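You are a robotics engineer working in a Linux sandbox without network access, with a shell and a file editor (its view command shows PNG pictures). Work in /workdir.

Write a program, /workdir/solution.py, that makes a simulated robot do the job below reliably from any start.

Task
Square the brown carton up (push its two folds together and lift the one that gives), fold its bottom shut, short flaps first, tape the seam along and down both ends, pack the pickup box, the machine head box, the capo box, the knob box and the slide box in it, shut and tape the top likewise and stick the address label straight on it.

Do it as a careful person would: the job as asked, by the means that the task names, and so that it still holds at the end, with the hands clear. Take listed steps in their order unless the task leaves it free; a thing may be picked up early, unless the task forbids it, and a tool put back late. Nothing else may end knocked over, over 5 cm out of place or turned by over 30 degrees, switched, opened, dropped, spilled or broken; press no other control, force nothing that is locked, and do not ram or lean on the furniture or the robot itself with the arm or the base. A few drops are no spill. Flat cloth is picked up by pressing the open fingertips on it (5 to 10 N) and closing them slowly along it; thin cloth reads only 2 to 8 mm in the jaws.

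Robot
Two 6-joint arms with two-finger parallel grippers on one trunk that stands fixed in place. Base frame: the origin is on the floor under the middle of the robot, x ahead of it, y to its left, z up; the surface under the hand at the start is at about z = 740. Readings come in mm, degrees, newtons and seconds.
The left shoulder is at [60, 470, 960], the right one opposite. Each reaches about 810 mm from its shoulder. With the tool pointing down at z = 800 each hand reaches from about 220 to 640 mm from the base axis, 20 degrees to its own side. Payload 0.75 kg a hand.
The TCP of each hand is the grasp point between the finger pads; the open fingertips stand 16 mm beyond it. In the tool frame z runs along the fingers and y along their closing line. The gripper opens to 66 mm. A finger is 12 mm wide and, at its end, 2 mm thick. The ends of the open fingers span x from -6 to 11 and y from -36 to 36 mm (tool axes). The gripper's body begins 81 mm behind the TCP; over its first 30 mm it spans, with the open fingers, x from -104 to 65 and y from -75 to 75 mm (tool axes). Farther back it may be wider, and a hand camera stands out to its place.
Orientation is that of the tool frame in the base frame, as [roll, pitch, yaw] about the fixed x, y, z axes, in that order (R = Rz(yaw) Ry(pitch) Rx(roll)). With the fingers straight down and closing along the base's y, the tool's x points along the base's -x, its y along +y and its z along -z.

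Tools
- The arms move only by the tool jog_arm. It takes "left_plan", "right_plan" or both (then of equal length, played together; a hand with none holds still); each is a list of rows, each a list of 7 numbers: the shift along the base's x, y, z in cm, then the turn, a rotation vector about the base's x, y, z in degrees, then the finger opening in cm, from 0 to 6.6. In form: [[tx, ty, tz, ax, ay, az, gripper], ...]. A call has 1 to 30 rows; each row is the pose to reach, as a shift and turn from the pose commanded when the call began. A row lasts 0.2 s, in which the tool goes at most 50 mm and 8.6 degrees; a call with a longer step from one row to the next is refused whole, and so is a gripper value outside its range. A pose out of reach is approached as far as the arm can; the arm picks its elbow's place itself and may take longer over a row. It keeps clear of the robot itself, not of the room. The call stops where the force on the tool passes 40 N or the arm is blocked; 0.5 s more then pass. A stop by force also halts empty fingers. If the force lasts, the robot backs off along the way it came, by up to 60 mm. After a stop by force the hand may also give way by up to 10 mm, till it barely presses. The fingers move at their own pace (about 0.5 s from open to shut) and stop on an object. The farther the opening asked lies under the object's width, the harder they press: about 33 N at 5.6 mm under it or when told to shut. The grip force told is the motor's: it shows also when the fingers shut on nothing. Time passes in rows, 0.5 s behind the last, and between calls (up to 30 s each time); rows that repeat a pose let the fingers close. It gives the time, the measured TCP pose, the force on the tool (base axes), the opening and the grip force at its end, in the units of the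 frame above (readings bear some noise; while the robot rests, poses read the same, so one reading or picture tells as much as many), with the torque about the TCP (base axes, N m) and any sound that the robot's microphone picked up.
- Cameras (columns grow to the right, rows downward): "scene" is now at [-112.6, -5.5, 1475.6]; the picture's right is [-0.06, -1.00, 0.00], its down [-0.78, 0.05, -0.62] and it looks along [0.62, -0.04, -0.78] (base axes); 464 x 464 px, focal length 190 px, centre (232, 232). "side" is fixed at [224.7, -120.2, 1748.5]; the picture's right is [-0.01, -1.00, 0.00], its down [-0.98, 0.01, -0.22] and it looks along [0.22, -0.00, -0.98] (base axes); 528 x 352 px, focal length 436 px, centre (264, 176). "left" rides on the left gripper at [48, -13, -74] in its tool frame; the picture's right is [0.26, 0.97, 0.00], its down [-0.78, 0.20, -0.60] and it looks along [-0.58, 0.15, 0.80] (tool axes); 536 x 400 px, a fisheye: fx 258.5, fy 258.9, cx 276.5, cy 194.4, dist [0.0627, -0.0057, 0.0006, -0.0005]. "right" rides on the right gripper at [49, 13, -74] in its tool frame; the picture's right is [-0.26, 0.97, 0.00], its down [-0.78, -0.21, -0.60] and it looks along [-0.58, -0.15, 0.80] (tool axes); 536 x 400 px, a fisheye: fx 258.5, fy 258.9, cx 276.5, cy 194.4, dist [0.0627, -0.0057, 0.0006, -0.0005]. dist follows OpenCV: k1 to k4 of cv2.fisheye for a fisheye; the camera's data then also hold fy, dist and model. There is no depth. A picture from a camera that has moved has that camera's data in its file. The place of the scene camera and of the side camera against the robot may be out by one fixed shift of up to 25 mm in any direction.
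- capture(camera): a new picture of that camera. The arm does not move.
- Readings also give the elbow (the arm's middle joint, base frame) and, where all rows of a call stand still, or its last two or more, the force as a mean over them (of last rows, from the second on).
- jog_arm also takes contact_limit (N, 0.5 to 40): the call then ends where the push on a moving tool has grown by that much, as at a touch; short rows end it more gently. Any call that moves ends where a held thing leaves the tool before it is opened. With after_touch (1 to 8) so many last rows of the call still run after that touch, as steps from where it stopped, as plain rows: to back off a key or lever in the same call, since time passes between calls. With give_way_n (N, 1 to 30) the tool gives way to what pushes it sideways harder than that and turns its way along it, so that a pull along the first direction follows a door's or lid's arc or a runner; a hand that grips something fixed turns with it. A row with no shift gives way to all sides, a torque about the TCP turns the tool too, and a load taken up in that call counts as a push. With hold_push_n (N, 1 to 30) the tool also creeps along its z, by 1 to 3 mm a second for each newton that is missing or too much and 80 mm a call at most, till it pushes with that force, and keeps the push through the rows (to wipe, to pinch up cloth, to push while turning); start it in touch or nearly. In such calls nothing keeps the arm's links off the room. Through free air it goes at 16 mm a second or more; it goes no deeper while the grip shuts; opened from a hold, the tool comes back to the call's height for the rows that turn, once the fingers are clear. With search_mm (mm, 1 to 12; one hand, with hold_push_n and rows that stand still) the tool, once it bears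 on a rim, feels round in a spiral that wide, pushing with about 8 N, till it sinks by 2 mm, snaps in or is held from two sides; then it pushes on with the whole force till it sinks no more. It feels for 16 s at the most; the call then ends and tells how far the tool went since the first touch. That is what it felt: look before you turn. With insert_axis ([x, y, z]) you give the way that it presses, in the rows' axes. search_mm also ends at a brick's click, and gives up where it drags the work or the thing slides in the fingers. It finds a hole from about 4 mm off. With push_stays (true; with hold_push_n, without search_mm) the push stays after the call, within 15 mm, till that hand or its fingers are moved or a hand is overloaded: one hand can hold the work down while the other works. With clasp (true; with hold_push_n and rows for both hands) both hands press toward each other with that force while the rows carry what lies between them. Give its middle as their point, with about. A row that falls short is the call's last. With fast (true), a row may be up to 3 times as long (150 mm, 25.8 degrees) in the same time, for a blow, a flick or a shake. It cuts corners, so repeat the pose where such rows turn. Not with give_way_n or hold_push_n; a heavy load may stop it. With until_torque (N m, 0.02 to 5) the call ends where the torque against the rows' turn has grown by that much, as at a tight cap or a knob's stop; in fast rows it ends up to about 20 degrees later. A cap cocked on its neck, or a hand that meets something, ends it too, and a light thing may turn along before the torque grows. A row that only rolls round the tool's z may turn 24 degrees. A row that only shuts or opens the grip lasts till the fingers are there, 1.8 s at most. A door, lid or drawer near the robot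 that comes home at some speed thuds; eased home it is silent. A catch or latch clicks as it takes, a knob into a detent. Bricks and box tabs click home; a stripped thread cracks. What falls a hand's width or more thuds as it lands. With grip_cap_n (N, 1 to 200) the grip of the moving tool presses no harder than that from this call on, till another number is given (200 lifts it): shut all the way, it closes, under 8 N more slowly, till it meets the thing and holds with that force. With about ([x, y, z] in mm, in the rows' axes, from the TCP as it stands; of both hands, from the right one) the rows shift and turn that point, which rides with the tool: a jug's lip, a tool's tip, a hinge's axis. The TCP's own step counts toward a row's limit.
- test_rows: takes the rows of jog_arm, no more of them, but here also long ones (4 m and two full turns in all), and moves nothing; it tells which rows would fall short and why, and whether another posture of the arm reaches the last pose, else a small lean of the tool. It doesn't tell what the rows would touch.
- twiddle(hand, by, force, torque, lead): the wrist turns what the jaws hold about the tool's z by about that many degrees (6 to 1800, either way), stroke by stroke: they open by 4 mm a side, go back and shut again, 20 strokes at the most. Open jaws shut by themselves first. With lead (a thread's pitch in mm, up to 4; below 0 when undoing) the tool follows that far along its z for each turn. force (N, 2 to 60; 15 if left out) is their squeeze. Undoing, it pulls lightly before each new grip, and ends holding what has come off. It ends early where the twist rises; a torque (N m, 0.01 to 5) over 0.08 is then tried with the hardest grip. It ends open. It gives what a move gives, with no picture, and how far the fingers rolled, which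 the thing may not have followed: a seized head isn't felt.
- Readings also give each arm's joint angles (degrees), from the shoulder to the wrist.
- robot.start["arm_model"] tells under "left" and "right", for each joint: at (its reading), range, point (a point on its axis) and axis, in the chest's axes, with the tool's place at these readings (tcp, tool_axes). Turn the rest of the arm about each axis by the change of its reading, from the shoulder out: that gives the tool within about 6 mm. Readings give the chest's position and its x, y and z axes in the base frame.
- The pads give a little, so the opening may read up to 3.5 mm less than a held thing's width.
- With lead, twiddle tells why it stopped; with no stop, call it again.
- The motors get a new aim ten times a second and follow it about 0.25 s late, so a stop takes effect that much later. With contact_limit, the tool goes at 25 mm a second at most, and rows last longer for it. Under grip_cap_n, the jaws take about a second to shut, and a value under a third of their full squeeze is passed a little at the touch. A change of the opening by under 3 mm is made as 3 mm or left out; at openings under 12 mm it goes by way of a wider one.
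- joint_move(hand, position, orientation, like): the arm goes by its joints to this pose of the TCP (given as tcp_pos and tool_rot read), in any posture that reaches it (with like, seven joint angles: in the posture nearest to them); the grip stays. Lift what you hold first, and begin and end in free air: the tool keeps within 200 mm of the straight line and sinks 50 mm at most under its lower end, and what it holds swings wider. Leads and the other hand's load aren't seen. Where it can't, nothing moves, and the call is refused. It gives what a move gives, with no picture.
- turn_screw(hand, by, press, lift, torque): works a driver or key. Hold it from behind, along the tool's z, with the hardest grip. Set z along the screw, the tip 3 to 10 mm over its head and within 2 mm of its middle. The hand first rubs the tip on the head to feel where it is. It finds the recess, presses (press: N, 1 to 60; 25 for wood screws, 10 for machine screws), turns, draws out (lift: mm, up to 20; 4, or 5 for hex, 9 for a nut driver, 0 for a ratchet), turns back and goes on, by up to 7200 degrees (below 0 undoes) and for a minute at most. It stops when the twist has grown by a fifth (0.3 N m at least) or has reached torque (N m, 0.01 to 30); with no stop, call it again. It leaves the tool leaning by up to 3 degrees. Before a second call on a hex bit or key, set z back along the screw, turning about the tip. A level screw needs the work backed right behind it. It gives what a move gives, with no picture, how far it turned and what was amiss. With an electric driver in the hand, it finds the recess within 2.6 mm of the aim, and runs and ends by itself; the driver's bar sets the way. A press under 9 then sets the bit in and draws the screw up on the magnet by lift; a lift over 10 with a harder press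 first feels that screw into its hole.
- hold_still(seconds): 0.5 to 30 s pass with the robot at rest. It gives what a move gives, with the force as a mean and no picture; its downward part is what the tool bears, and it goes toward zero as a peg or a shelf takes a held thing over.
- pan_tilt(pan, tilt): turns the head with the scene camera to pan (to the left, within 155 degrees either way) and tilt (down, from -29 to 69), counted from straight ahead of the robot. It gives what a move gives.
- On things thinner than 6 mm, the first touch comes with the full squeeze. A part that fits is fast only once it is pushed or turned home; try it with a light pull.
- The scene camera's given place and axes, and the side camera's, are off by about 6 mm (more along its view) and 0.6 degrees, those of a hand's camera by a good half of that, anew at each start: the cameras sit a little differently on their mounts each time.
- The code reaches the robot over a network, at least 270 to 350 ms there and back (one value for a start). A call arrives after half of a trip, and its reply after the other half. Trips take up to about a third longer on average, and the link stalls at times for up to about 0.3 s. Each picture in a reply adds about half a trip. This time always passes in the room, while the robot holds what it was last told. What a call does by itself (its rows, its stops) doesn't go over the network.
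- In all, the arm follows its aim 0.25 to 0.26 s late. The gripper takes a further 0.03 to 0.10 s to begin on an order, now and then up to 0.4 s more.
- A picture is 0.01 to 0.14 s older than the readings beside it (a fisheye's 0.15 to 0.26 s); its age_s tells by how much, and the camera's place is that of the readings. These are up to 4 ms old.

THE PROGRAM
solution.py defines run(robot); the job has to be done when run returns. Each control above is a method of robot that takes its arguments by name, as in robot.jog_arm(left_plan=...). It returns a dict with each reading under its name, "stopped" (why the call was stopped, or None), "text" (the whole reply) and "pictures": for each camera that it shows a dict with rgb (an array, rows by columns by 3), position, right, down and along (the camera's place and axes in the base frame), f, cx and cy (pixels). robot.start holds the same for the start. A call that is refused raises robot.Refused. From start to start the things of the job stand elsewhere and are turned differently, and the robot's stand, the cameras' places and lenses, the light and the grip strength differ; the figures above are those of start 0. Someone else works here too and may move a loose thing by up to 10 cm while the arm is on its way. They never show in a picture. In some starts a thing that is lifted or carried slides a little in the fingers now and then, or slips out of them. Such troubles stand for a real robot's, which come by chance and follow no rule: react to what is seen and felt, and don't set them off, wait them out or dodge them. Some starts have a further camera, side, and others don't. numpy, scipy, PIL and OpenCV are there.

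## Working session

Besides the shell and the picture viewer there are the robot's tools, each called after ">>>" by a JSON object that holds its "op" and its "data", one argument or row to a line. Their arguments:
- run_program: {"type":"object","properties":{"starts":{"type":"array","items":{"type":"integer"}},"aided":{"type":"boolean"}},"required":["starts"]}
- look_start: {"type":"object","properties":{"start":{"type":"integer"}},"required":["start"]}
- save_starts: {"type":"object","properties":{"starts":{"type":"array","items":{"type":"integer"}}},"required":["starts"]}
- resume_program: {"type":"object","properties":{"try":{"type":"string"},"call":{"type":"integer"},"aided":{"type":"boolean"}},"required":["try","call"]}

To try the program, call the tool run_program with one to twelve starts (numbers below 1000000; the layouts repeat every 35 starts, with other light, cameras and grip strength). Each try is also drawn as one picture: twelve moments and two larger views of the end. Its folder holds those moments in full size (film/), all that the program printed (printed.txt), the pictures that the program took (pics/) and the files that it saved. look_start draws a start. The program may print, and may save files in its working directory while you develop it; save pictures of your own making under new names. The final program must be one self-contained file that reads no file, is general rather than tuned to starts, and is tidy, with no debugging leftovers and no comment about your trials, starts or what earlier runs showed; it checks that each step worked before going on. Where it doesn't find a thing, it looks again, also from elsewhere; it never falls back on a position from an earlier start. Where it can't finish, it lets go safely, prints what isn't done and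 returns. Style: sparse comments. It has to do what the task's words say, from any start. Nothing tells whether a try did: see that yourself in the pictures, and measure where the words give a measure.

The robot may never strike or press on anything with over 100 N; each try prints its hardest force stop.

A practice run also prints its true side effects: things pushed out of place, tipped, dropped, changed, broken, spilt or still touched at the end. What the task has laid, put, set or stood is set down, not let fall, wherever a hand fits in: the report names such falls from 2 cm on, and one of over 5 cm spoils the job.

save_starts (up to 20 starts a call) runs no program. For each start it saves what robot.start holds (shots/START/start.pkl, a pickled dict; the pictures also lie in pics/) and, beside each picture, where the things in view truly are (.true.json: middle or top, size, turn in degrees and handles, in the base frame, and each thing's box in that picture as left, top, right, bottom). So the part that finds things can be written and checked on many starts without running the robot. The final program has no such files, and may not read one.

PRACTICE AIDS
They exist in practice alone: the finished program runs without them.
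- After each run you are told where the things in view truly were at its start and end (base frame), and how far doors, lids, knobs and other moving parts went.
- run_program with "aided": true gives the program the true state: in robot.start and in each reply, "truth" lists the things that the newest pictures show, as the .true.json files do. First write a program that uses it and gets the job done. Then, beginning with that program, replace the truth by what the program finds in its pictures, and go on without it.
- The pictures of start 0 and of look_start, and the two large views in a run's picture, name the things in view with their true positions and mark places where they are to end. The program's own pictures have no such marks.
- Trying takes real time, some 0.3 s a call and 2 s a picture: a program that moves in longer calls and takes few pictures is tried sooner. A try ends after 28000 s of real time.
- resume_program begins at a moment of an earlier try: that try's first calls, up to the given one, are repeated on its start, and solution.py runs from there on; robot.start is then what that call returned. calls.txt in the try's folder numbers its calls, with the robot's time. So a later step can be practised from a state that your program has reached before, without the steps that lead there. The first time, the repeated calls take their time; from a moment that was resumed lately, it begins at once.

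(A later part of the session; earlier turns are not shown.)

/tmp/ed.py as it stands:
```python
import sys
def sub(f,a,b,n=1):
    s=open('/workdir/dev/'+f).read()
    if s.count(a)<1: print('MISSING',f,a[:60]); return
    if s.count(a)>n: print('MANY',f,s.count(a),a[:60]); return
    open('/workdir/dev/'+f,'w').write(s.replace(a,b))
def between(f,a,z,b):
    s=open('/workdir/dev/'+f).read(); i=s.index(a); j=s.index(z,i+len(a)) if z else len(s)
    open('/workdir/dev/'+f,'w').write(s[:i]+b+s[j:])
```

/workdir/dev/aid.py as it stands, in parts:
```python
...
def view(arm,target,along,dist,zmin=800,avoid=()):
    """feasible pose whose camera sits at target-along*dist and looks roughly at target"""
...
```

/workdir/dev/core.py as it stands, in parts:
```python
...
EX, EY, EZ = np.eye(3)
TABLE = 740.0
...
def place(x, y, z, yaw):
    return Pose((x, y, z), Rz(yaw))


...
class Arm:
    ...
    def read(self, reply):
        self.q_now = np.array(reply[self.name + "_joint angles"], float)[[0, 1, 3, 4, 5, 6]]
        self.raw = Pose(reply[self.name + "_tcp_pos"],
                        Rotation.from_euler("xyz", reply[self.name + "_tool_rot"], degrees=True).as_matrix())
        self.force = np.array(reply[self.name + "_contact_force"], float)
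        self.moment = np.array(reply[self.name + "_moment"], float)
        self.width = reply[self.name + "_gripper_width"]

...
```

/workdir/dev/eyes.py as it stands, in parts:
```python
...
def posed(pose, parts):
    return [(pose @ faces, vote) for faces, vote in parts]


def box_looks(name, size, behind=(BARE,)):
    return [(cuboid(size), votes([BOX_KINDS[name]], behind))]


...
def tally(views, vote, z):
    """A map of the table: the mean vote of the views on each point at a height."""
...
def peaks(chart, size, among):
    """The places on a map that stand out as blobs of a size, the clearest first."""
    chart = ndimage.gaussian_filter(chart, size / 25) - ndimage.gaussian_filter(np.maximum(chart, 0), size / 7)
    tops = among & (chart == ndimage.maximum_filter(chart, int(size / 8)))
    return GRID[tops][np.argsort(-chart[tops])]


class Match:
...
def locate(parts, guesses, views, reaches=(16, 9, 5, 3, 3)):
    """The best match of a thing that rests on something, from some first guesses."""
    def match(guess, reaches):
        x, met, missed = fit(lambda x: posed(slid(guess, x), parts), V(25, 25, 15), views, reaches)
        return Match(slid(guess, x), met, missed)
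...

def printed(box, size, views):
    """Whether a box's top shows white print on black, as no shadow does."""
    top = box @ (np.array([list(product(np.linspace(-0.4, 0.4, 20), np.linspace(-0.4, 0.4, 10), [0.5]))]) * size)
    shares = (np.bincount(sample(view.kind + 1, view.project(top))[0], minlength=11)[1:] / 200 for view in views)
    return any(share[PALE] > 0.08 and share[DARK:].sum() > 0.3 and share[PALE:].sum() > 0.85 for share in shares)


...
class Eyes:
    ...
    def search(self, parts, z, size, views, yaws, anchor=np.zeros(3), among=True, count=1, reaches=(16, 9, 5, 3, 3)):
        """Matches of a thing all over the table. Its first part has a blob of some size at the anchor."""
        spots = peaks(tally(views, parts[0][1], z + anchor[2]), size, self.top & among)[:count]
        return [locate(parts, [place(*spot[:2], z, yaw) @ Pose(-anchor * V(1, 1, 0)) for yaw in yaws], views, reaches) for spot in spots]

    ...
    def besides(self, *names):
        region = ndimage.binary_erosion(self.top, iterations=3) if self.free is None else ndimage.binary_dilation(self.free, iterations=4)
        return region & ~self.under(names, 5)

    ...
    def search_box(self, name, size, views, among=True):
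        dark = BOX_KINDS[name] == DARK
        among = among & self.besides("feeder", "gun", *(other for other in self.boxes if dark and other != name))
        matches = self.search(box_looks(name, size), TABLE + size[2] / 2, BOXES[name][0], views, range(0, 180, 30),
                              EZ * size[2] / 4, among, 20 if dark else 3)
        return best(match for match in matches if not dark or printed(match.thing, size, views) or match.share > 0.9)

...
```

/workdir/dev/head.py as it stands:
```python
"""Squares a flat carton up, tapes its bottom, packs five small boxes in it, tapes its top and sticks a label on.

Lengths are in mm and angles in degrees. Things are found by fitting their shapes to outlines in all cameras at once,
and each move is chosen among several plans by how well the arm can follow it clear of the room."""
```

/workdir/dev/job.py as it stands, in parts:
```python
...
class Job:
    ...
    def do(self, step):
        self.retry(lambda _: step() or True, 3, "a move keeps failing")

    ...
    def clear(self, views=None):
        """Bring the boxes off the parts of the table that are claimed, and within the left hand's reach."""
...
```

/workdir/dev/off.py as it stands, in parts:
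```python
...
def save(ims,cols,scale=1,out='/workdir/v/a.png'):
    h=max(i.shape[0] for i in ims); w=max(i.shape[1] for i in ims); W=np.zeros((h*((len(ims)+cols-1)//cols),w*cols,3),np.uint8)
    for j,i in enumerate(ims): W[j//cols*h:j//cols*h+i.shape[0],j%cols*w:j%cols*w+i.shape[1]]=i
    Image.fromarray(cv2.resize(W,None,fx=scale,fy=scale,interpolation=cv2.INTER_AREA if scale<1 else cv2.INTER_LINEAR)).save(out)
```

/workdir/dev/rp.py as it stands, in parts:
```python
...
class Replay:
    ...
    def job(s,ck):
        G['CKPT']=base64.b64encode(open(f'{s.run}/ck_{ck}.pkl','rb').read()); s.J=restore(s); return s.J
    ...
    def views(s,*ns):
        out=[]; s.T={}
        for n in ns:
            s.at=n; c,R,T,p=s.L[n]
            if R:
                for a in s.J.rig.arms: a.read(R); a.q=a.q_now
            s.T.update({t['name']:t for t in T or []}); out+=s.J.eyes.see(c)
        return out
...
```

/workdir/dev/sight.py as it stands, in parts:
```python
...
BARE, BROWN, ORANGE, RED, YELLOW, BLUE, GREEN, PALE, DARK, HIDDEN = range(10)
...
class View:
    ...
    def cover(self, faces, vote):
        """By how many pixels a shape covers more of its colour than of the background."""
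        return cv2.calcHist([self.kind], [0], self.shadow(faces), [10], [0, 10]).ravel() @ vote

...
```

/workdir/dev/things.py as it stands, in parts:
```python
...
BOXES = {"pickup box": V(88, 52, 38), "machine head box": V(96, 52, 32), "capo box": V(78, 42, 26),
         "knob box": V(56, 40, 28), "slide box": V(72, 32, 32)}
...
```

View /workdir/v/a.png

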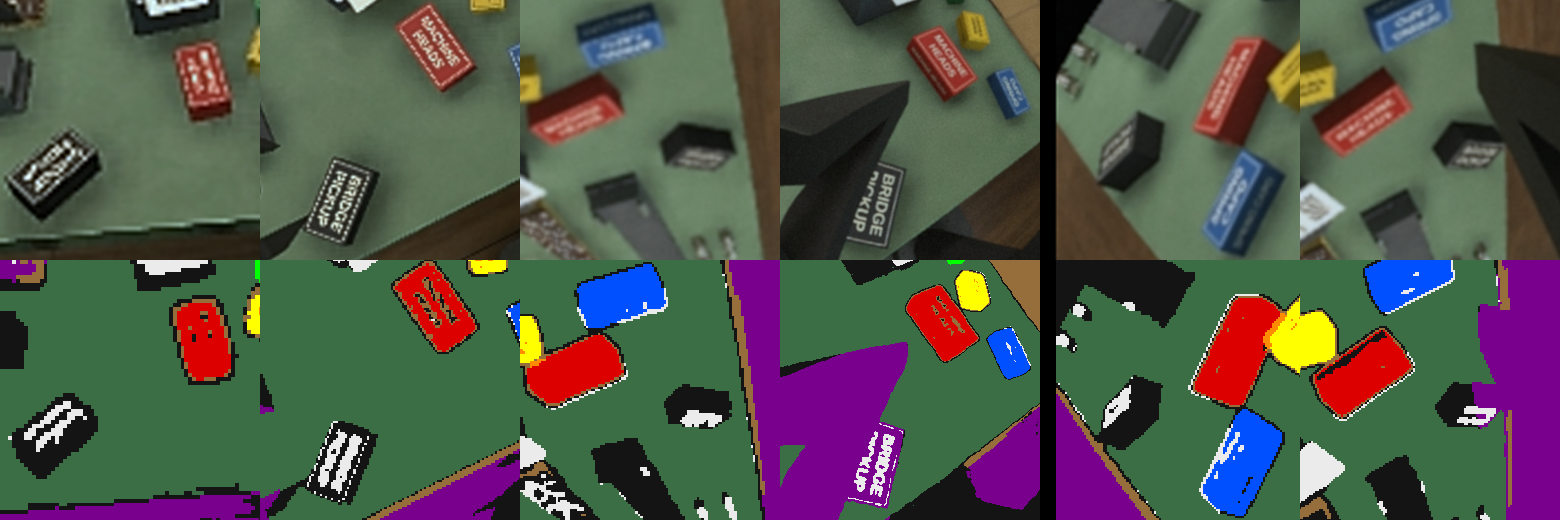

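```bash
cd /workdir && cat > /tmp/e1.py <<'EOF'
exec(open('/workdir/dev/rp.py').read())
R=Replay('120_start181'); J=R.job(1)
ns=[n for n in sorted(R.L) if n<=59]; views=R.views(*ns)
E=J.eyes
E.boxes.clear(); E.free=None
for n in BOXES: J.room.pop(n,None)
name='pickup box'; size=BOXES[name]
among=E.besides('feeder','gun')
ms=E.search(box_looks(name,size),TABLE+size[2]/2,size[0],views,range(0,180,30),EZ*size[2]/4,among,20)
for m in ms: print(m.thing.p,round(m.thing.yaw),round(m.met),round(m.missed),round(m.share,2),printed(m.thing,size,views), round(sum(view.cover(*part) for view in views for part in posed(m.thing, box_looks(name,size)))))
m=locate(box_looks(name,size),[place(350,172,759,134)],views); print('true',m.thing.p,m.thing.yaw,m.met,m.missed,printed(m.thing,size,views))
ch=tally(views,box_looks(name,size)[0][1],TABLE+size[2]*.75)
print([tuple(p[:2].astype(int)) for p in peaks(ch,size[0],E.top&among)[:40]])
EOF
python3 /tmp/e1.py | cut -c1-900; sed -n 86,132p dev/sight.py
```

```text
[496.2 265.3 759. ] 89 140 143 0.49 False 15296
[482.6 351.4 759. ] 98 36 93 0.28 False 8094
[487.1 482.  759. ] 110 22 35 0.38 False 1056
[821.  506.4 759. ] 30 1 4 0.17 True 179
[616.5 312.4 759. ] 87 51 37 0.57 True 3214
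[349.5 173.5 759. ] 134 178 40 0.81 True 5624
[625.5 611.  759. ] 87 12 15 0.43 False 109
[618.8 389.4 759. ] 97 35 55 0.38 True 1897
[ 837.6 -230.1  759. ] 128 2 15 0.1 True 1009
[624.4 548.5 759. ] 92 19 15 0.55 False 422
[ 755. -260.  759.] 120 0 73 0.0 False -875
[ 825. -335.  759.] 60 0 7 0.0 True 1380
[ 790. -295.  759.] 60 0 11 0.0 True 1448
[ 748.7 -518.9  759. ] 90 2 4 0.32 True 727
[ 835. -450.  759.] 90 0 12 0.0 True 943
[ 830. -580.  759.] 0 0 4 0.0 False 212
[ 616.9 -519.8  759. ] -17 28 74 0.27 False -142
[ 468.1 -565.6  759. ] 14 50 133 0.27 False -2252
[ 476.  -220.8  759. ] 12 73 101 0.42 False -3109
[ 515. -345.  759.] 0 0 1 0.0 False 24
true [349.5 173.5 759. ] 133.7893027309509 182.3311926375395 41.60672039202822 True
[(np.int64(490), np.int64(260)), (np.int64(480), np.int64(370)), (np.int64(480), np.int64(505)), (np.int64(785), np.int64(505)), (np.int64(615), np.int64(315)), (np.int64(360), np.int64(155)), (np.int64(615), np.int64(605)), (np.int64(620), np.int64(410)), (np.int64(840), np.int64(-230)), (np.int64(615), np.int64(540)), (np.int64(755), np.int64(-260)), (np.int64(825), np.int64(-335)), (np.int64(790), np.int64(-295)), (np.int64(745), np.int64(-515)), (np.int64(835), np.int64(-450)), (np.int64(830), np.int64(-580)), (np.int64(585), np.int64(-525)), (np.int64(475), np.int64(-545)), (np.int64(475), np.int64(-270)), (np.int64(515), np.int64(-345)), (np.int64(470), np.int64(0)), (np.int64(505), np.int64(-80)), (np.int64(395), np.int64(-95)), (np.int64(595), np.int64(-90)), (np.int64(355), np.int64(655)), (np.int64(680), np.int64(165)), (np.int64(795), np.int64(285)), (np.int64(360), np.int64(3
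    def shadow(self, faces, scale=1):
        """The pixels that some faces cover."""
        mask = np.zeros(np.multiply(self.kind.shape, scale), np.uint8)
        points, along = edge_points(faces)
        corners = (self.project(points - along / 2) + 0.5) * scale - 0.5
        for polygon in np.round(corners * 16).astype(np.int32).reshape(len(faces), -1, 2):
            cv2.fillPoly(mask, [polygon], 1, shift=4)
        return mask

    def cover(self, faces, vote):
        """By how many pixels a shape covers more of its colour than of the background."""
        return cv2.calcHist([self.kind], [0], self.shadow(faces), [10], [0, 10]).ravel() @ vote

    def edges(self, faces, vote, reach):
        """Pair the points on a shape's outline with the edges seen near them.
        Gives their numbers, normals, edge pixels and weights, and the weight of those that the picture belies."""
        points, along = edge_points(faces)
        pixels = self.project(points)
        within = np.all((pixels > 4) & (pixels < V(*self.kind.shape[::-1]) - 5), axis=1)
        if not within.any():
            return None
        step = (self.project(points + along * 0.01) - pixels) * 100
        length = np.linalg.norm(step, axis=1) + 1e-9
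        normal = step[:, ::-1] * V(1, -1) / length[:, None]
        beside = sample(self.shadow(faces, 3), (pixels[:, None] + normal[:, None] * V(-0.8, -3.5, 0.8, 3.5)[:, None]) * 3 + 1)
        beside = beside.reshape(-1, 2, 2).any(2)
        index = np.flatnonzero(within & (beside[:, 0] != beside[:, 1]))
        if not len(index):
            return None
        pixels, normal = pixels[index], normal[index] * np.where(beside[index, :1], 1, -1)
        weight = np.minimum(length[index] / 10, 1.5)
        scale = np.clip(1.7 * self.zoom(points[index]), 1, 3)[:, None]
        reach = int(round(reach * np.median(scale)))
        line = lambda t: pixels[:, None] + normal[:, None] * t[..., None]
        seen = sample(vote[self.kind], line(np.arange(-reach - 4, reach + 5)))
        runs = np.lib.stride_tricks.sliding_window_view(seen, 4, axis=1).mean(2)
        inner, outer = runs[:, :-5], runs[:, 5:]
        merit = np.where((inner > 0.45) & (outer < -0.7), inner - outer - np.abs(np.arange(-reach, reach + 1)) * 0.03, -9)
        found, at = merit.max(1) > -9, merit.argmax(1) - reach
        belied = ~found & ((inner[:, reach] < -0.7) | (outer[:, reach] > 0.7))
        colours = sample(self.colour, line(at[:, None] + np.arange(-2.5, 3)), cv2.INTER_LINEAR)
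        colours -= colours[:, -1:]
        share = np.clip((colours * colours[:, :1]).sum(2) / ((colours[:, :1] ** 2).sum(2) + 1e-6), 0, 1)
        edge = line((at + np.clip(share.sum(1) - 3, -1.2, 1.2))[:, None])[:, 0]
        return index[found], (normal / scale)[found], edge[found], weight[found], weight[belied].sum()
```

```bash
cd /workdir && python3 - <<'EOF'
exec(open('/tmp/ed.py').read())
sub('eyes.py','''def printed(box, size, views):
    """Whether a box's top shows white print on black, as no shadow does."""''','''def printed(box, size, views, plain=False):
    """Whether a box's top shows white print on black, as no shadow does, or else plain black, if that will do."""''')
sub('eyes.py','''    return any(share[PALE] > 0.08 and share[DARK:].sum() > 0.3 and share[PALE:].sum() > 0.85 for share in shares)''',
'''    return any((share[PALE] > 0.08 or plain and share[DARK] > 0.6) and share[DARK:].sum() > 0.3 and share[PALE:].sum() > 0.85
               for share in shares)''')
sub('eyes.py',"if not dark or printed(match.thing, size, views) or match.share > 0.9)","if not dark or printed(match.thing, size, views, match.share > 0.9))")
EOF
sed -n '/^    def pack(self)/,/^    # -- the label/p' dev/job.py; for r in 179 184; do echo == $r; cut -c1-200 runs/120_start$r/log.txt | sed 's/| C\[.*//' | tail -22; done
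```

```text
    def pack(self):
        self.claims.clear()
        for name in BOXES:
            self.retry(lambda _: self.eyes.box_in_carton(name) or self.pack_box(name), 8, f"the {name} isn't packed")
            self.packed[name] = self.eyes.boxes.pop(name)
            del self.room[name]

    def pack_box(self, name):
        eyes, arm = self.eyes, self.right
        eyes.look_at_boxes()
        size, side = eyes.sizes[name], int(name in STACKS[1])
        floor = sum(eyes.sizes[other][2] for other in STACKS[side] if other in self.packed)

        def goal(watcher=None):
            if watcher:
                eyes.look_at_carton()
            return self.carton.frame @ place((2 * side - 1) * (40 + min(16, size[0] / 2 - 18)), 0,
                                             6 - HIGH + floor + size[2] / 2, end + 180 * (1 - side))

        for hold in self.pickable(name, arm, packing=True):
            end = 0 if hold.p[0] < 0 else 180
            if self.reachable(arm, goal() @ hold, name, ignore=("carton",), height=180):
                self.eyes.stand_back(self.left)
                return self.carry(name, arm, hold, goal, ("carton",))
        # The left hand brings it, or else a box that is in the way, to where the right hand can take it.
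        centre = V(295, 5)
        others = sorted(set(eyes.boxes) - {name}, key=lambda other: np.linalg.norm(eyes.boxes[other].p[:2] - centre))
        hand_over = lambda limit: self.relocate(
            name, centre, suits=lambda spot: spot.p[1] < 90 and any(self.pickable(name, arm, spot, limit, True)))
        if not (hand_over(12) or any(self.relocate(other, V(380, 300)) for other in others
                                     if np.linalg.norm(eyes.boxes[other].p[:2] - centre) < 140)
                or hand_over(24) or not any(self.pickable(name, self.left)) and self.rake(name)):
            raise Trouble(f"the {name} is out of reach")

    # -- the label
== 179
TEXT 914 stopped in row 30 (left hand): the held thing left the tool; the commanded pose is now the measured one
STOP stopped in row 30 (left hand): the held thing left the tool; the commanded pose is now the measured one []
TRAVEL MISS left stopped in row 30 (left hand): the held thing left the tool; the commanded pose is now the measured one [  58.7   33.7   81.3  -11.    53.9 -136. ] [  61.9   33.7   85.1  -11.2   50.3
CARRY stopped in row 30 (left hand): the held thing left the tool; the commanded pose is now the measured one 0.0
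MISHAP the slide box has slipped out
  see slide box #920 74/5 [376.7  25.2 756. ] -4 err[-2.3 -0.8  0. ] 1.6 [72. 32. 32.]
relocate slide box left [376.7  25.2 756. ] [330.  25. 756.] -30.00000000000003
begin pick left 7.2 [0] 1 [ 68.7  34.7  89.7 127.9 -48.5 -85.5]
  see slide box #930 67/3 [377.   26.6 756. ] -7 err[-2.   0.6  0. ] -0.8 [72. 32. 32.]
  see slide box #936 14/28 [406.3 -39.2 756. ] -6 err[-25.7   2.8   0. ] -0.9 [72. 32. 32.]
  see slide box #941 0/56 [377.   26.6 756. ] -7 err[-55.   68.6   0. ] -1.8 [72. 32. 32.]
begin aim left 1.9 [0] 20 [ 31.9  -0.3  99.2  37.7  64.6 -68.6]
begin aim left 1.1 [0] 50 [52.  31.8 53.9  3.  96.8 -3.7]
begin aim left 1.1 [0] 20 [ 31.9  -0.3  99.2  37.7  64.6 -68.6]
begin aim right 2.3 [1] 50 [50.9 37.7 44.2 12.7 96.2 21.7]
begin aim right 2.1 [0] 20 [ -22.5   -8.7   99.8   31.6  102.2 -106. ]
  see slide box #955 74/3 [431.1 -41.9 756. ] -4 err[-0.9  0.1  0. ] 0.6 [72. 32. 32.]
rake slide box left 33 [431.1 -41.9 756. ] [ 0.6 -0.8  0. ] [423.7 -27.3 774.1]
begin rake left 22.1 [0] 1 [ 50.1  37.2  90.2  73.9  13.2 -87.2]
  see slide box #962 47/2 [429.6 -40.7 756. ] -5 err[-2.4  1.3  0. ] -0.1 [72. 32. 32.]
begin rake left 21.1 [0] 1 [ 50.1  36.9  90.7  75.   13.1 -88.4]
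  see slide box #973 74/3 [431.  -42.1 756. ] -6 err[-1.  -0.1  0. ] -0.8 [72. 32. 32.]
== 184
  see machine head box #668 40/7 [315.7  25.4 826.9] 91 err[ 0.7 -0.6 -1.1] -0.1 [1.5 0.7]
over #672 l e[ 0.7 -0.2  1.3] F[ 7.1 -1.4 -3.9] w52  
down #673 l e[ 0.7 -0.1  1.6] F[ 0.5 -0.2  3.3] w52  
  see slide box #679 29/0 [479.9 102.1 756. ] -118 err[-2.1  2.1  0. ] 3.2 [72. 32. 32.]
  see knob box #679 49/0 [349.3 179.6 754. ] 59 err[-0.7  1.6  0. ] 0.0 [56. 40. 28.]
  see capo box #679 30/0 [417.9 174.8 753. ] -61 err[-1.1  0.8  0. ] 0.5 [78. 42. 26.]
  see machine head box #679 63/0 [315.6  24.3 756. ] 90 err[ 0.6 -0.7  0. ] 0.3 [96. 52. 32.]
begin aim left 2.3 [0] 20 [  31.2   -2.   100.6 -138.7  -65.4  113.2]
begin pick right 3.4 [0] 1 [ 62.4  51.8  46.3   1.6  82.8 -25.8]
  see machine head box #691 85/0 [313.6  25.1 756. ] 90 err[-1.4  0.1  0. ] -0.0 [96. 52. 32.]
  see machine head box #698 72/0 [313.7  24.9 756. ] 90 err[-1.3 -0.1  0. ] -0.0 [96. 52. 32.]
gripped machine head box #700 r e[-0.7  0.4 -0.6] F[ 2.1 -4.4  2.6] w52  
begin set_down right 2.1 [0] 1 [ 46.3  15.2  87.2   1.6  78.5 100.2]
TEXT 702 heard: thud
STOP stopped in row 6 (right hand): the held thing left the tool; the commanded pose is now the measured one []
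TRAVEL MISS right stopped in row 6 (right hand): the held thing left the tool; the commanded pose is now the measured one [ 61.7  42.5  58.9  29.2  92.6 -10.6] [ 46.3  15.2  87.2   1.6  78.5 100.2]
CARRY stopped in row 6 (right hand): the held thing left the tool; the commanded pose is now the measured one 0.0
MISHAP the machine head box has slipped out
  see slide box #708 45/3 [480.5 102.6 756. ] -121 err[-1.5  2.6  0. ] 0.5 [72. 32. 32.]
  see knob box #708 20/0 [348.5 178.6 754. ] 57 err[-1.5  0.6  0. ] -1.8 [56. 40. 28.]
  see capo box #708 20/0 [417.  175.7 753. ] -62 err[-2.   1.7  0. ] -1.0 [78. 42. 26.]
  see machine head box #708 0/3 [195.7   2.6 756. ] 74 err[  -7.3 -169.4  730. ] -53.3 [96. 52. 32.]
```

```bash
cd /workdir && grep -n "def box_holds" -A22 dev/plans.py; grep -n "SLOTS\|^def slot\|^PACK" -A3 dev/things.py dev/plans.py | head -30; cut -c1-200 runs/120_start185/log.txt | sed 's/| C\[.*//' | sed -n '/===== 9/,$p' | grep -n "slide\|CARRY\|in carton\|MISHAP\|=====\|over\|down" | tail -32 | cut -c1-170
```

```text
191:def box_holds(size, packing=False):
192-    """Ways to take a box across its width, the plainest first, as the tool in the box's frame."""
193-    most = min(16, size[0] / 2 - 18)
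194-    if packing:
195-        keys = [(lean, 180, -most) for lean in (0, 10, 18)]
196-    else:
197-        keys = [(lean, roll, 8 * sind(lean)) for lean in (0, 14, 28, 40) for roll in (0, 180)]
198-        keys += [(lean, roll, x) for lean in (0, 20) for roll in (0, 180) for x in (most, -most)]
199-        keys += [(40, 0, -most / 2), (45, 0, -most / 2), (45, 180, -most / 2), (50, 0, -most / 2), (48, 0, 16 - size[0] / 2)]
200-    return [place(0, 0, 0, end) @ tip(V(x, 0, size[2] / 2 - 17), pointing(0, lean, roll))
201-            for lean, roll, x in keys for end in (0, 180)]
202-
203-
204-def rake_plans(arm, box, size, out, length=44):
205-    """Shut fingers hook behind a far box and draw it against a direction, best by the end that turns it toward the arm.
206-    Where they don't get behind it, they bear on its top."""
207-    x, y, _ = box.R.T @ out
208-
209-    def plan(hook, head, lean):
210-        R = pointing(heading(box.p - arm.shoulder) + head, lean)
211-        at = lambda ahead, z: tip(box @ V(*hook, size[2] / 2 + z) + out * ahead, R)
212-        return [[at(24, 75), at(24, 20)], [at(24, -8)], [at(-length, -8)], [at(6 - length, 70)]]
213-    hooks = [(end * np.sign(x) * (size[0] / 2 - 11), np.sign(y) * size[1] / 2) for end in (-1, 0, 1) if abs(y) > 0.5]
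109:  see slide box #871 18/0 [362.4 341.6 756. ] 31 err[-0.6  1.6  0. ] 0.4 [72. 32. 32.]
110:relocate slide box left [362.4 341.6 756. ] [315.  25. 756.] 0.0
113:  see slide box #879 67/0 [360.7 339.6 756. ] 30 err[-2.3 -0.4  0. ] -0.7 [72. 32. 32.]
114:  see slide box #884 66/2 [360.7 338.7 756. ] 30 err[-2.3 -1.3  0. ] -0.7 [72. 32. 32.]
115:gripped slide box #886 l e[-0.9  0.9 -0.6] F[1.1 1.5 6. ] w31  
116:begin set_down left 5.0 [0] 1 [ 64.   34.8  81.9 -13.1  58.5  71.5]
117:  see slide box #891 81/2 [315.4  25.2 820.4] -0 err[-2.6 -0.8 -0.6] -0.1 [4.8 2. ]
118:over #893 l e[-0.6 -0.4 -0.1] F[-4.8  1.1  0.7] w31  
119:down #894 l e[ 0.4 -1.   1.9] F[ 0.8 -0.2  2.8] w31  
120:  see slide box #900 64/2 [313.9  24.8 756. ] -0 err[-4.1 -0.2  0. ] -1.4 [72. 32. 32.]
123:  see slide box #911 68/0 [315.7  25.2 756. ] 1 err[-2.3  0.2  0. ] -0.5 [72. 32. 32.]
124:  see slide box #916 48/0 [316.   25.3 756. ] 0 err[-2.   0.3  0. ] -0.7 [72. 32. 32.]
125:gripped slide box #918 r e[-0.6 -1.2 -0.4] F[ 0.1 -0.9  5.6] w31  
127:CARRY stopped in row 5 (right hand): the held thing left the tool; the commanded pose is now the measured one 0.0
128:MISHAP the slide box has slipped out
129:  see slide box #925 68/0 [303.5  22.4 756. ] 1 err[-2.5 -0.6  0. ] 0.0 [72. 32. 32.]
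132:  see slide box #933 58/2 [303.3  22.5 756. ] 1 err[-2.7 -0.5  0. ] 0.5 [72. 32. 32.]
133:  see slide box #938 43/0 [303.4  23.1 756. ] 1 err[-2.6  0.1  0. ] -0.3 [72. 32. 32.]
134:gripped slide box #940 r e[-0.5 -0.  -2.9] F[-0.2 -0.4  4.7] w31  
135:begin set_down right 0.5 [0] 1 [ 37.1  12.6  91.2  -0.5  74.3 -88.4]
136:  see slide box #946 16/26 [ 403.2 -232.7  944.1] -53 err[ 10.2 -20.7  27.1] -3.1 [8.9 0.7]
138:over #954 r e[-0.4  2.4  1.3] F[ 2.2  2.1 25.6] w31  
139:down #955 r e[-2.8  1.7 -0.6] F[ 0.7 -0.4 27.6] w31  
142:===== 10 fold the top shut t 1716.7 call 957
162:MISHAP stopped in row 13 (right hand): the force on the tool passed its limit at 47 N (the readings are from after the stop); the commanded pose is now the measured o
172:MISHAP stopped in row 13 (right hand): the force on the tool passed its limit at 49 N (the readings are from after the stop); the commanded pose is now the measured o
181:MISHAP stopped in row 12 (right hand): the force on the tool passed its limit at 50 N (the readings are from after the stop); the commanded pose is now the measured o
190:MISHAP stopped in row 13 (right hand): the force on the tool passed its limit at 50 N (the readings are from after the stop); the commanded pose is now the measured o
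199:MISHAP stopped in row 13 (right hand): the force on the tool passed its limit at 40 N (the readings are from after the stop); the commanded pose is now the measured o
208:MISHAP stopped in row 13 (right hand): the force on the tool passed its limit at 40 N (the readings are from after the stop); the commanded pose is now the measured o
219:MISHAP stopped in row 1 (right hand): the force on the tool passed its limit at 40 N (the readings are from after the stop); the commanded pose is now the measured on
240:MISHAP stopped in row 13 (right hand): the force on the tool passed its limit at 46 N (the readings are from after the stop); the commanded pose is now the measured o
```

```bash
cd /workdir && cut -c1-200 runs/120_start212/log.txt | sed 's/| C\[.*//' | sed -n '/===== 9/,/===== 11/p' | grep "knob\|CARRY\|in carton\|MISHAP\|=====\|^over\|^down" | tail -24 | cut -c1-150; echo; echo slips; for r in runs/11[1589]_* runs/120_*; do grep -h "has slipped out" $r/log.txt | wc -l; done | sort | uniq -c; echo other sides; grep -l "see .* box" runs/1[012]*/log.txt | while read f; do grep "see .* box" $f | grep -v "\[72. 32. 32.\]\|\[56. 40. 28.\]\|\[78. 42. 26.\]\|\[96. 52. 32.\]\|\[88. 52. 38.\]" | grep "\[[0-9]*\. [0-9]*\. [0-9]*\.\]$" | tail -1 | sed "s|^|$f|" | cut -c1-150; done
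```

```text
  see knob box #803 90/0 [390.3 416.8 760. ] 0 err[ 7.3 -3.2  0. ] -0.7 [56. 28. 40.]
  see knob box #808 106/0 [390.6 416.7 760. ] 0 err[ 7.6 -3.3  0. ] -0.5 [56. 28. 40.]
gripped knob box #810 l e[ 0.8 -1.9 -1. ] F[-0.6 -0.3  4.4] w27  
  see knob box #815 95/2 [300.8   9.8 829.7] -0 err[ 6.8 -3.2 -1.3] -0.3 [2.  0.4]
over #816 l e[-0.2 -1.2 -0.2] F[ 1.7 -0.6  1. ] w27  
down #817 l e[ 0.3 -0.7  0.4] F[1.5 0.2 3.5] w27  
  see knob box #823 96/1 [297.7   9.9 760. ] 0 err[ 4.7 -3.1  0. ] 0.1 [56. 28. 40.]
  see knob box #833 73/0 [299.6  11.2 760. ] 0 err[ 6.6 -1.8  0. ] 0.3 [56. 28. 40.]
  see knob box #840 79/0 [299.8  11.3 760. ] -0 err[ 6.8 -1.7  0. ] -0.0 [56. 28. 40.]
gripped knob box #842 r e[ 0.3  1.6 -1.6] F[-1.8  2.   6.3] w27  
  see knob box #851 71/3 [ 339.6 -150.   950.8] 127 err[ 5.6 -3.  -2.2] 0.0 [3.7 0.7]
over #856 r e[-0.5 -1.2 -0.4] F[-0.9  0.8  1.8] w27  
down #857 r e[-0.2 -2.5 -0.4] F[0.5 0.3 4.9] w27  
over #884 l e[-0.3 -0.  -1.4] F[ 2.3 -0.8  1.6] w31  
down #885 l e[-1.  -0.5 -0.1] F[-1.6 -1.2  7.2] w31  
over #928 r e[0.3 0.2 1.3] F[ 0.4  4.3 -2.6] w31  
down #929 r e[ 0.1 -0.6 -0.4] F[-0.2  0.8  1.6] w31  
===== 10 fold the top shut t 1691.4 call 931
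MISHAP a long flap isn't down
MISHAP a long flap isn't down
MISHAP a long flap isn't down
MISHAP a long flap isn't down
MISHAP a long flap isn't down
===== 11 tape the top t 2274.8 call 1188

slips
     42 0
     12 1
      5 2
      1 3
other sides
runs/120_start212/log.txt  see knob box #840 79/0 [299.8  11.3 760. ] -0 err[ 6.8 -1.7  0. ] -0.0 [56. 28. 40.]
```

```bash
cd /workdir && grep -n "    def \|^class \|^def " dev/core.py | sed -n '18,80p' | tr '\n' ';' | sed 's/    def //g' | cut -c1-2500; echo; sed -n '/    def routes/,/    def begin/p' dev/core.py | head -120
```

```text
89:__matmul__(self, other):;94:__add__(self, shift):;97:__sub__(self, shift):;101:yaw(self):;104:inv(self):;107:toward(self, other, t):;110:gap(self, other):;113:turned(self, by, about):;118:def place(x, y, z, yaw):;122:def pointing(head, lean, roll=0.0):;127:def tip(point, R):;132:def finger(point, R, side, opening=66.0):;137:def resting(point, R, opening):;154:def clearance(a, b):;158:def finger_balls(tool, opening):;163:def dense(poses, step=25.0, swing=6.0):;171:def dots(points):;176:def gauge(blocks):;180:gaps(balls):;186:class Room(dict):;189:__init__(self):;194:gauge(self, ignore=()):;199:class Arm:;200:__init__(self, name, start):;213:read(self, reply):;221:bear(self, load=0.0, cargo=np.zeros((0, 4))):;226:now(self):;230:aim(self):;233:true(self, q):;236:chain(self, q):;247:fk(self, q):;250:balls(self, q):;258:elbow_room(self, balls):;263:postures(self, pose):;283:ik(self, pose, near):;286:lead(self, q, way):;296:follow(self, poses, start=None):;308:class Rig:;309:__init__(self, robot):;317:other(self, arm):;320:take(self, reply):;327:resync(self, arm):;332:by_joints(self, arm, q):;346:play(self, tracks, **options):;384:move(self, ways, step=25.0, swing=6.0, **options):;407:rate(self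, arm, poses, ignore=(), beside=None, lenient=False):;427:route(self, arm, goal, ignore=()):;432:    free(q):;437:    legs(a, b):;446:    passable(a, b):;454:    through(stops):;476:pass_through(self, arm, way, grip, **options):;493:travel(self, arm, goal, grip=None, ignore=(), **options):;509:choose(self, arm, plans, ignore=(), beside=None, lenient=False):;520:begin(self, arm, plans, grip=None, ignore=(), beside=None, **options):;532:settle(self, *arms, within=1.5, tries=3):;545:fingers(self, arm, grip, **options):;
```

```bash
cd /workdir && sed -n 405,555p dev/core.py; sed -n 204,222p dev/plans.py; grep -n "STACKS\|^INNER\|^LONG" dev/things.py dev/job.py dev/head.py | head -5
```

```text
            raise (Awkward if stop == "out of reach" else Mishap)(stop)

    def rate(self, arm, poses, ignore=(), beside=None, lenient=False):
        """The best way for an arm along poses: (cost, joint path). The cost is infinite where there is none."""
        poses, gap, best = dense(poses), self.room.gauge(ignore), (np.inf, None)
        for first in arm.postures(poses[0]):
            path = arm.follow(poses, first)
            if path is None:
                continue
            Q = np.array(path)
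            shapes = [arm.balls(q) for q in path[::2] + path[-1:]]
            balls = np.vstack(shapes)
            free = min(gap(balls).min(), np.inf if beside is None else clearance(balls, beside) + 10,
                       *map(arm.elbow_room, shapes))
            slack = min((Q - Q_LOW).min(), (Q_HIGH - Q).min())
            jerk = np.abs(np.diff(Q, axis=0)).max(initial=0)
            if free > (-12 if lenient else -4) and slack > (1.5 if lenient else 4) and jerk < (32 if lenient else 25):
                cost = (max(0, 20 - free, 26 - 3 * free) + max(0, 15 - slack, 51 - 10 * slack) + max(0, jerk - 10)
                        + max(0, 20 - np.abs(Q[:, 4]).min()) / 2 + np.abs(first - arm.q).max() / 60)
                best = min(best, (cost, path), key=lambda b: b[0])
        return best

    def route(self, arm, goal, ignore=()):
        """Joint way points to a posture, clear of the room and the other arm."""
        gap, other = self.room.gauge(ignore), self.other(arm)
        beside = np.vstack([other.balls(other.q), finger_balls(other.aim, other.width)])

        def free(q):
            balls = arm.balls(q)
            whole = np.vstack([balls, finger_balls(arm.true(q), arm.width)])
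            return min(gap(whole).min(), clearance(whole, beside), arm.elbow_room(balls))

        def legs(a, b):
            # The rolls can't be steered while the wrist is nearly straight.
            if a[4] * b[4] > 0 and (abs(a[3] - b[3]) < 6 or min(abs(a[4]), abs(b[4])) > 18):
                return [[b]]
            bent = lambda q, like: np.r_[q[:4], np.copysign(max(q[4] * np.sign(like[4]), 22), like[4]), q[5]]
            return [[bent(a, like), bent(b, like), b] for like in (a, b)]

        ends = [(q, free(q)) for q in (arm.q, goal)]

        def passable(a, b):
            for t in np.linspace(0, 1, int(np.abs((b - a) * V(1, 1, 1, 0.5, 0.5, 0.3)).max() / 2.5) + 2)[1:]:
                q = a + (b - a) * t
                need = min(20, *(room - 3 + np.abs(q - end).max() / 2 for end, room in ends))
                if np.any(q < np.minimum(Q_LOW, arm.q)) or np.any(q > np.maximum(Q_HIGH, arm.q)) or free(q) < need:
                    return False
            return True

        def through(stops):
            way = [arm.q]
            for stop in stops:
                leg = next((leg for leg in legs(way[-1], stop) if all(map(passable, way[-1:] + leg, leg))), None)
                if leg is None:
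                    return None
                way += leg
            return way[1:]

        raised = lambda q, by: q - V(0, by, 0, 0, 0, 0)
        # A load is carried no higher than it has to be.
        lifts = ((0, 6), (5, 0), (6, 6), (0, 12)) * (arm.load > 0) + ((12, 12), (0, 25), (25, 0), (25, 25), (40, 40))
        tries = [[goal]] + [[raised(arm.q, a), raised(goal, b), goal] for a, b in lifts]
        for k in range(300):
            if k >= len(tries):
                jolt = lambda: self.dice.normal(0, 1, 6) * V(20, 15, 20, 25, 30, 30)
                tries.append([raised(arm.q, 25) + jolt(), raised(goal, 25) + jolt(), goal])
            way = through(tries[k])
            if way:
                return way
        raise Mishap(f"the {arm.name} arm finds no free way")

    def pass_through(self, arm, way, grip, **options):
        """Go by joint way points. Tells why the arm stopped, if it did."""
        track, at, arm.trim = [], arm.q, np.zeros(6)
        for q in way:
            if q[4] * at[4] < 0:
                stop, track = track and self.play({arm: track}, **options), []
                if stop:
                    return stop
                if self.by_joints(arm, q):
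                    at = q
            probe = [arm.fk(at + (q - at) * t) for t in np.linspace(0, 1, 13)]
            steps = np.array([a.gap(b) for a, b in zip(probe, probe[1:])]).max(0) * 12
            count = int(np.ceil(max(steps[0] / 32, steps[1] / 6.5, np.abs(q - at).max() / 9) - 1e-3))
            track += [(at + (q - at) * (i + 1) / count, grip) for i in range(count)]
            at = q
        return self.play({arm: track or [(at, grip)]}, **options) if track or grip != arm.grip else None

    def travel(self, arm, goal, grip=None, ignore=(), **options):
        grip = arm.grip if grip is None else grip
        for _ in range(3):
            stop = self.pass_through(arm, self.route(arm, goal, ignore), grip, **options)
            if np.abs(arm.q_now - goal).max() < 12 and not stop:
                if arm.astray or arm.now.gap(arm.aim)[0] > 10:
                    log('RESYNC', arm.name, arm.astray, arm.now.p - arm.aim.p)
                    self.by_joints(arm, goal)
                return
            log('TRAVEL MISS', arm.name, stop, arm.q_now, goal)
            if stop and "left the tool" in stop:
                raise Mishap(stop)
            if np.abs(arm.q_now - arm.q).max() > 12:
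                self.resync(arm)
        raise Mishap(f"the {arm.name} arm doesn't get where it is sent")

    def choose(self, arm, plans, ignore=(), beside=None, lenient=False):
        """The best of some plans, each a list of legs of poses: (cost, plan, joint path)."""
        best = (np.inf, None, None)
        for k, plan in enumerate(plans):
            cost, path = self.rate(arm, sum(plan, []), ignore, beside, lenient)
            if cost + 0.1 * k < best[0]:
                best = (cost + 0.1 * k, plan, path)
            if best[0] < 2.5 + 0.1 * k:
                break
        return best

    def begin(self, arm, plans, grip=None, ignore=(), beside=None, **options):
        """Go to the start of the best of some plans, and give that plan."""
        other = self.other(arm)
        beside = other.balls(other.q) if beside is None else beside
        _, plan, path = self.choose(arm, plans, ignore, beside, lenient=True)
        log('begin', __import__('sys')._getframe(1).f_code.co_name, arm.name, round(_, 1), plan and [i for i, p in enumerate(plans) if p is plan], len(plans), path and path[0])
        if plan is None:
            log('WHY', explain(self, arm, plans, ignore, beside))
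            raise Awkward(f"the {arm.name} arm can't work at {np.round(plans[0][-1][-1].p)}")
        self.travel(arm, path[0], grip, **options)
        return plan

    def settle(self, *arms, within=1.5, tries=3):
        """Take out what is left between the aim and the reading. For free air only."""
        for _ in range(tries):
            off = [arm for arm in arms if arm.now.gap(arm.aim)[0] > within or arm.now.gap(arm.aim)[1] > 1.0]
            if not off:
                return
            for arm in off:
                miss = arm.q - arm.q_now
                miss[np.abs(miss) < 0.07] = 0
                arm.trim = np.clip(arm.trim + 0.8 * miss, -4, 4)
                arm.way = np.where(miss == 0, arm.way, np.sign(miss))
            self.play({arm: [(arm.q, arm.grip)] for arm in off})

    def fingers(self, arm, grip, **options):
        arm.grip = grip
        self.take(self.robot.jog_arm(**{arm.name + "_plan": [[0, 0, 0, 0, 0, 0, grip / 10]]}, **options))
        return arm.width
def rake_plans(arm, box, size, out, length=44):
    """Shut fingers hook behind a far box and draw it against a direction, best by the end that turns it toward the arm.
    Where they don't get behind it, they bear on its top."""
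    x, y, _ = box.R.T @ out

    def plan(hook, head, lean):
        R = pointing(heading(box.p - arm.shoulder) + head, lean)
        at = lambda ahead, z: tip(box @ V(*hook, size[2] / 2 + z) + out * ahead, R)
        return [[at(24, 75), at(24, 20)], [at(24, -8)], [at(-length, -8)], [at(6 - length, 70)]]
    hooks = [(end * np.sign(x) * (size[0] / 2 - 11), np.sign(y) * size[1] / 2) for end in (-1, 0, 1) if abs(y) > 0.5]
    hooks += [(np.sign(x) * size[0] / 2, 0)] * int(abs(x) > 0.5) + [(-28 * x, -28 * y)]
    return [plan(hook, head, lean) for hook in hooks for lean in (42, 47, 51, 35, 29, 23) for head in (0, 12, -12, 30)]


def over(tool, height, tilt):
    """A pose above another; a tilt on the way keeps the wrist from passing through its straight."""
    return tool.turned(unit(np.cross(EZ, tool.R[:, 2])) * tilt * height / 150, tool.p) + EZ * height


dev/things.py:5:LONG, WIDE, HIGH, FLAP, CARD = 122.0, 82.0, 101.0, 81.0, 3.3
dev/things.py:6:INNER = V(120, 80)
dev/job.py:10:STACKS = (("machine head box", "capo box", "knob box"), ("pickup box", "slide box"))
dev/job.py:864:        size, side = eyes.sizes[name], int(name in STACKS[1])
dev/job.py:865:        floor = sum(eyes.sizes[other][2] for other in STACKS[side] if other in self.packed)
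```

```bash
cd /workdir && python3 - <<'EOF'
import glob
from PIL import Image
import sys
sys.argv=['x']
EOF
cat dev/pic.py | head -14; python3 dev/pic.py 120_start185 946 945 944 | tail -1; cp v/a.png v/b.png; python3 dev/pic.py 120_start179 955 954 962 | tail -1; python3 -c "
from PIL import Image
a=Image.open('/workdir/v/a.png'); b=Image.open('/workdir/v/b.png'); m=Image.new('RGB',(max(a.size[0],b.size[0]),a.size[1]+b.size[1])); m.paste(b,(0,0)); m.paste(a,(0,b.size[1])); m.save('/workdir/v/a.png'); print(m.size)"
```

```text
# pic.py run out_scale items(n[:cam])...  -> /workdir/v/a.png ; n = call number of capture
import sys,glob,pickle
from PIL import Image
run=sorted(glob.glob('/workdir/runs/'+sys.argv[1]+'*'))[0]; f=open(run+'/looks.pkl','rb'); L=[]
while True:
    try: L.append(pickle.load(f)[:2])
    except EOFError: break
P=sorted(glob.glob(run+'/pics/*.png'),key=lambda p:(int(p.split('/')[-1].split('_')[0]),p)); P=[p for p in P if not p.split('/')[-1].startswith('000_')]
if __name__=='__main__':
    if len(P)!=len(L): print('counts',len(P),len(L))
    M=dict(zip([l[0] for l in L][::-1],P[::-1])); ims=[]
    for it in sys.argv[2:]:
        n,*crop=it.split(':'); im=Image.open(M[int(n)]).convert('RGB'); print(M[int(n)].split('/')[-1],end=' ')
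        if crop: x,y,s=map(int,crop); im=im.crop((x-s,y-s*3//4,x+s,y+s*3//4))
972_right.png 971_side.png 970_scene.png 980_right.png 979_left.png 987_left.png (1440, 838)
```

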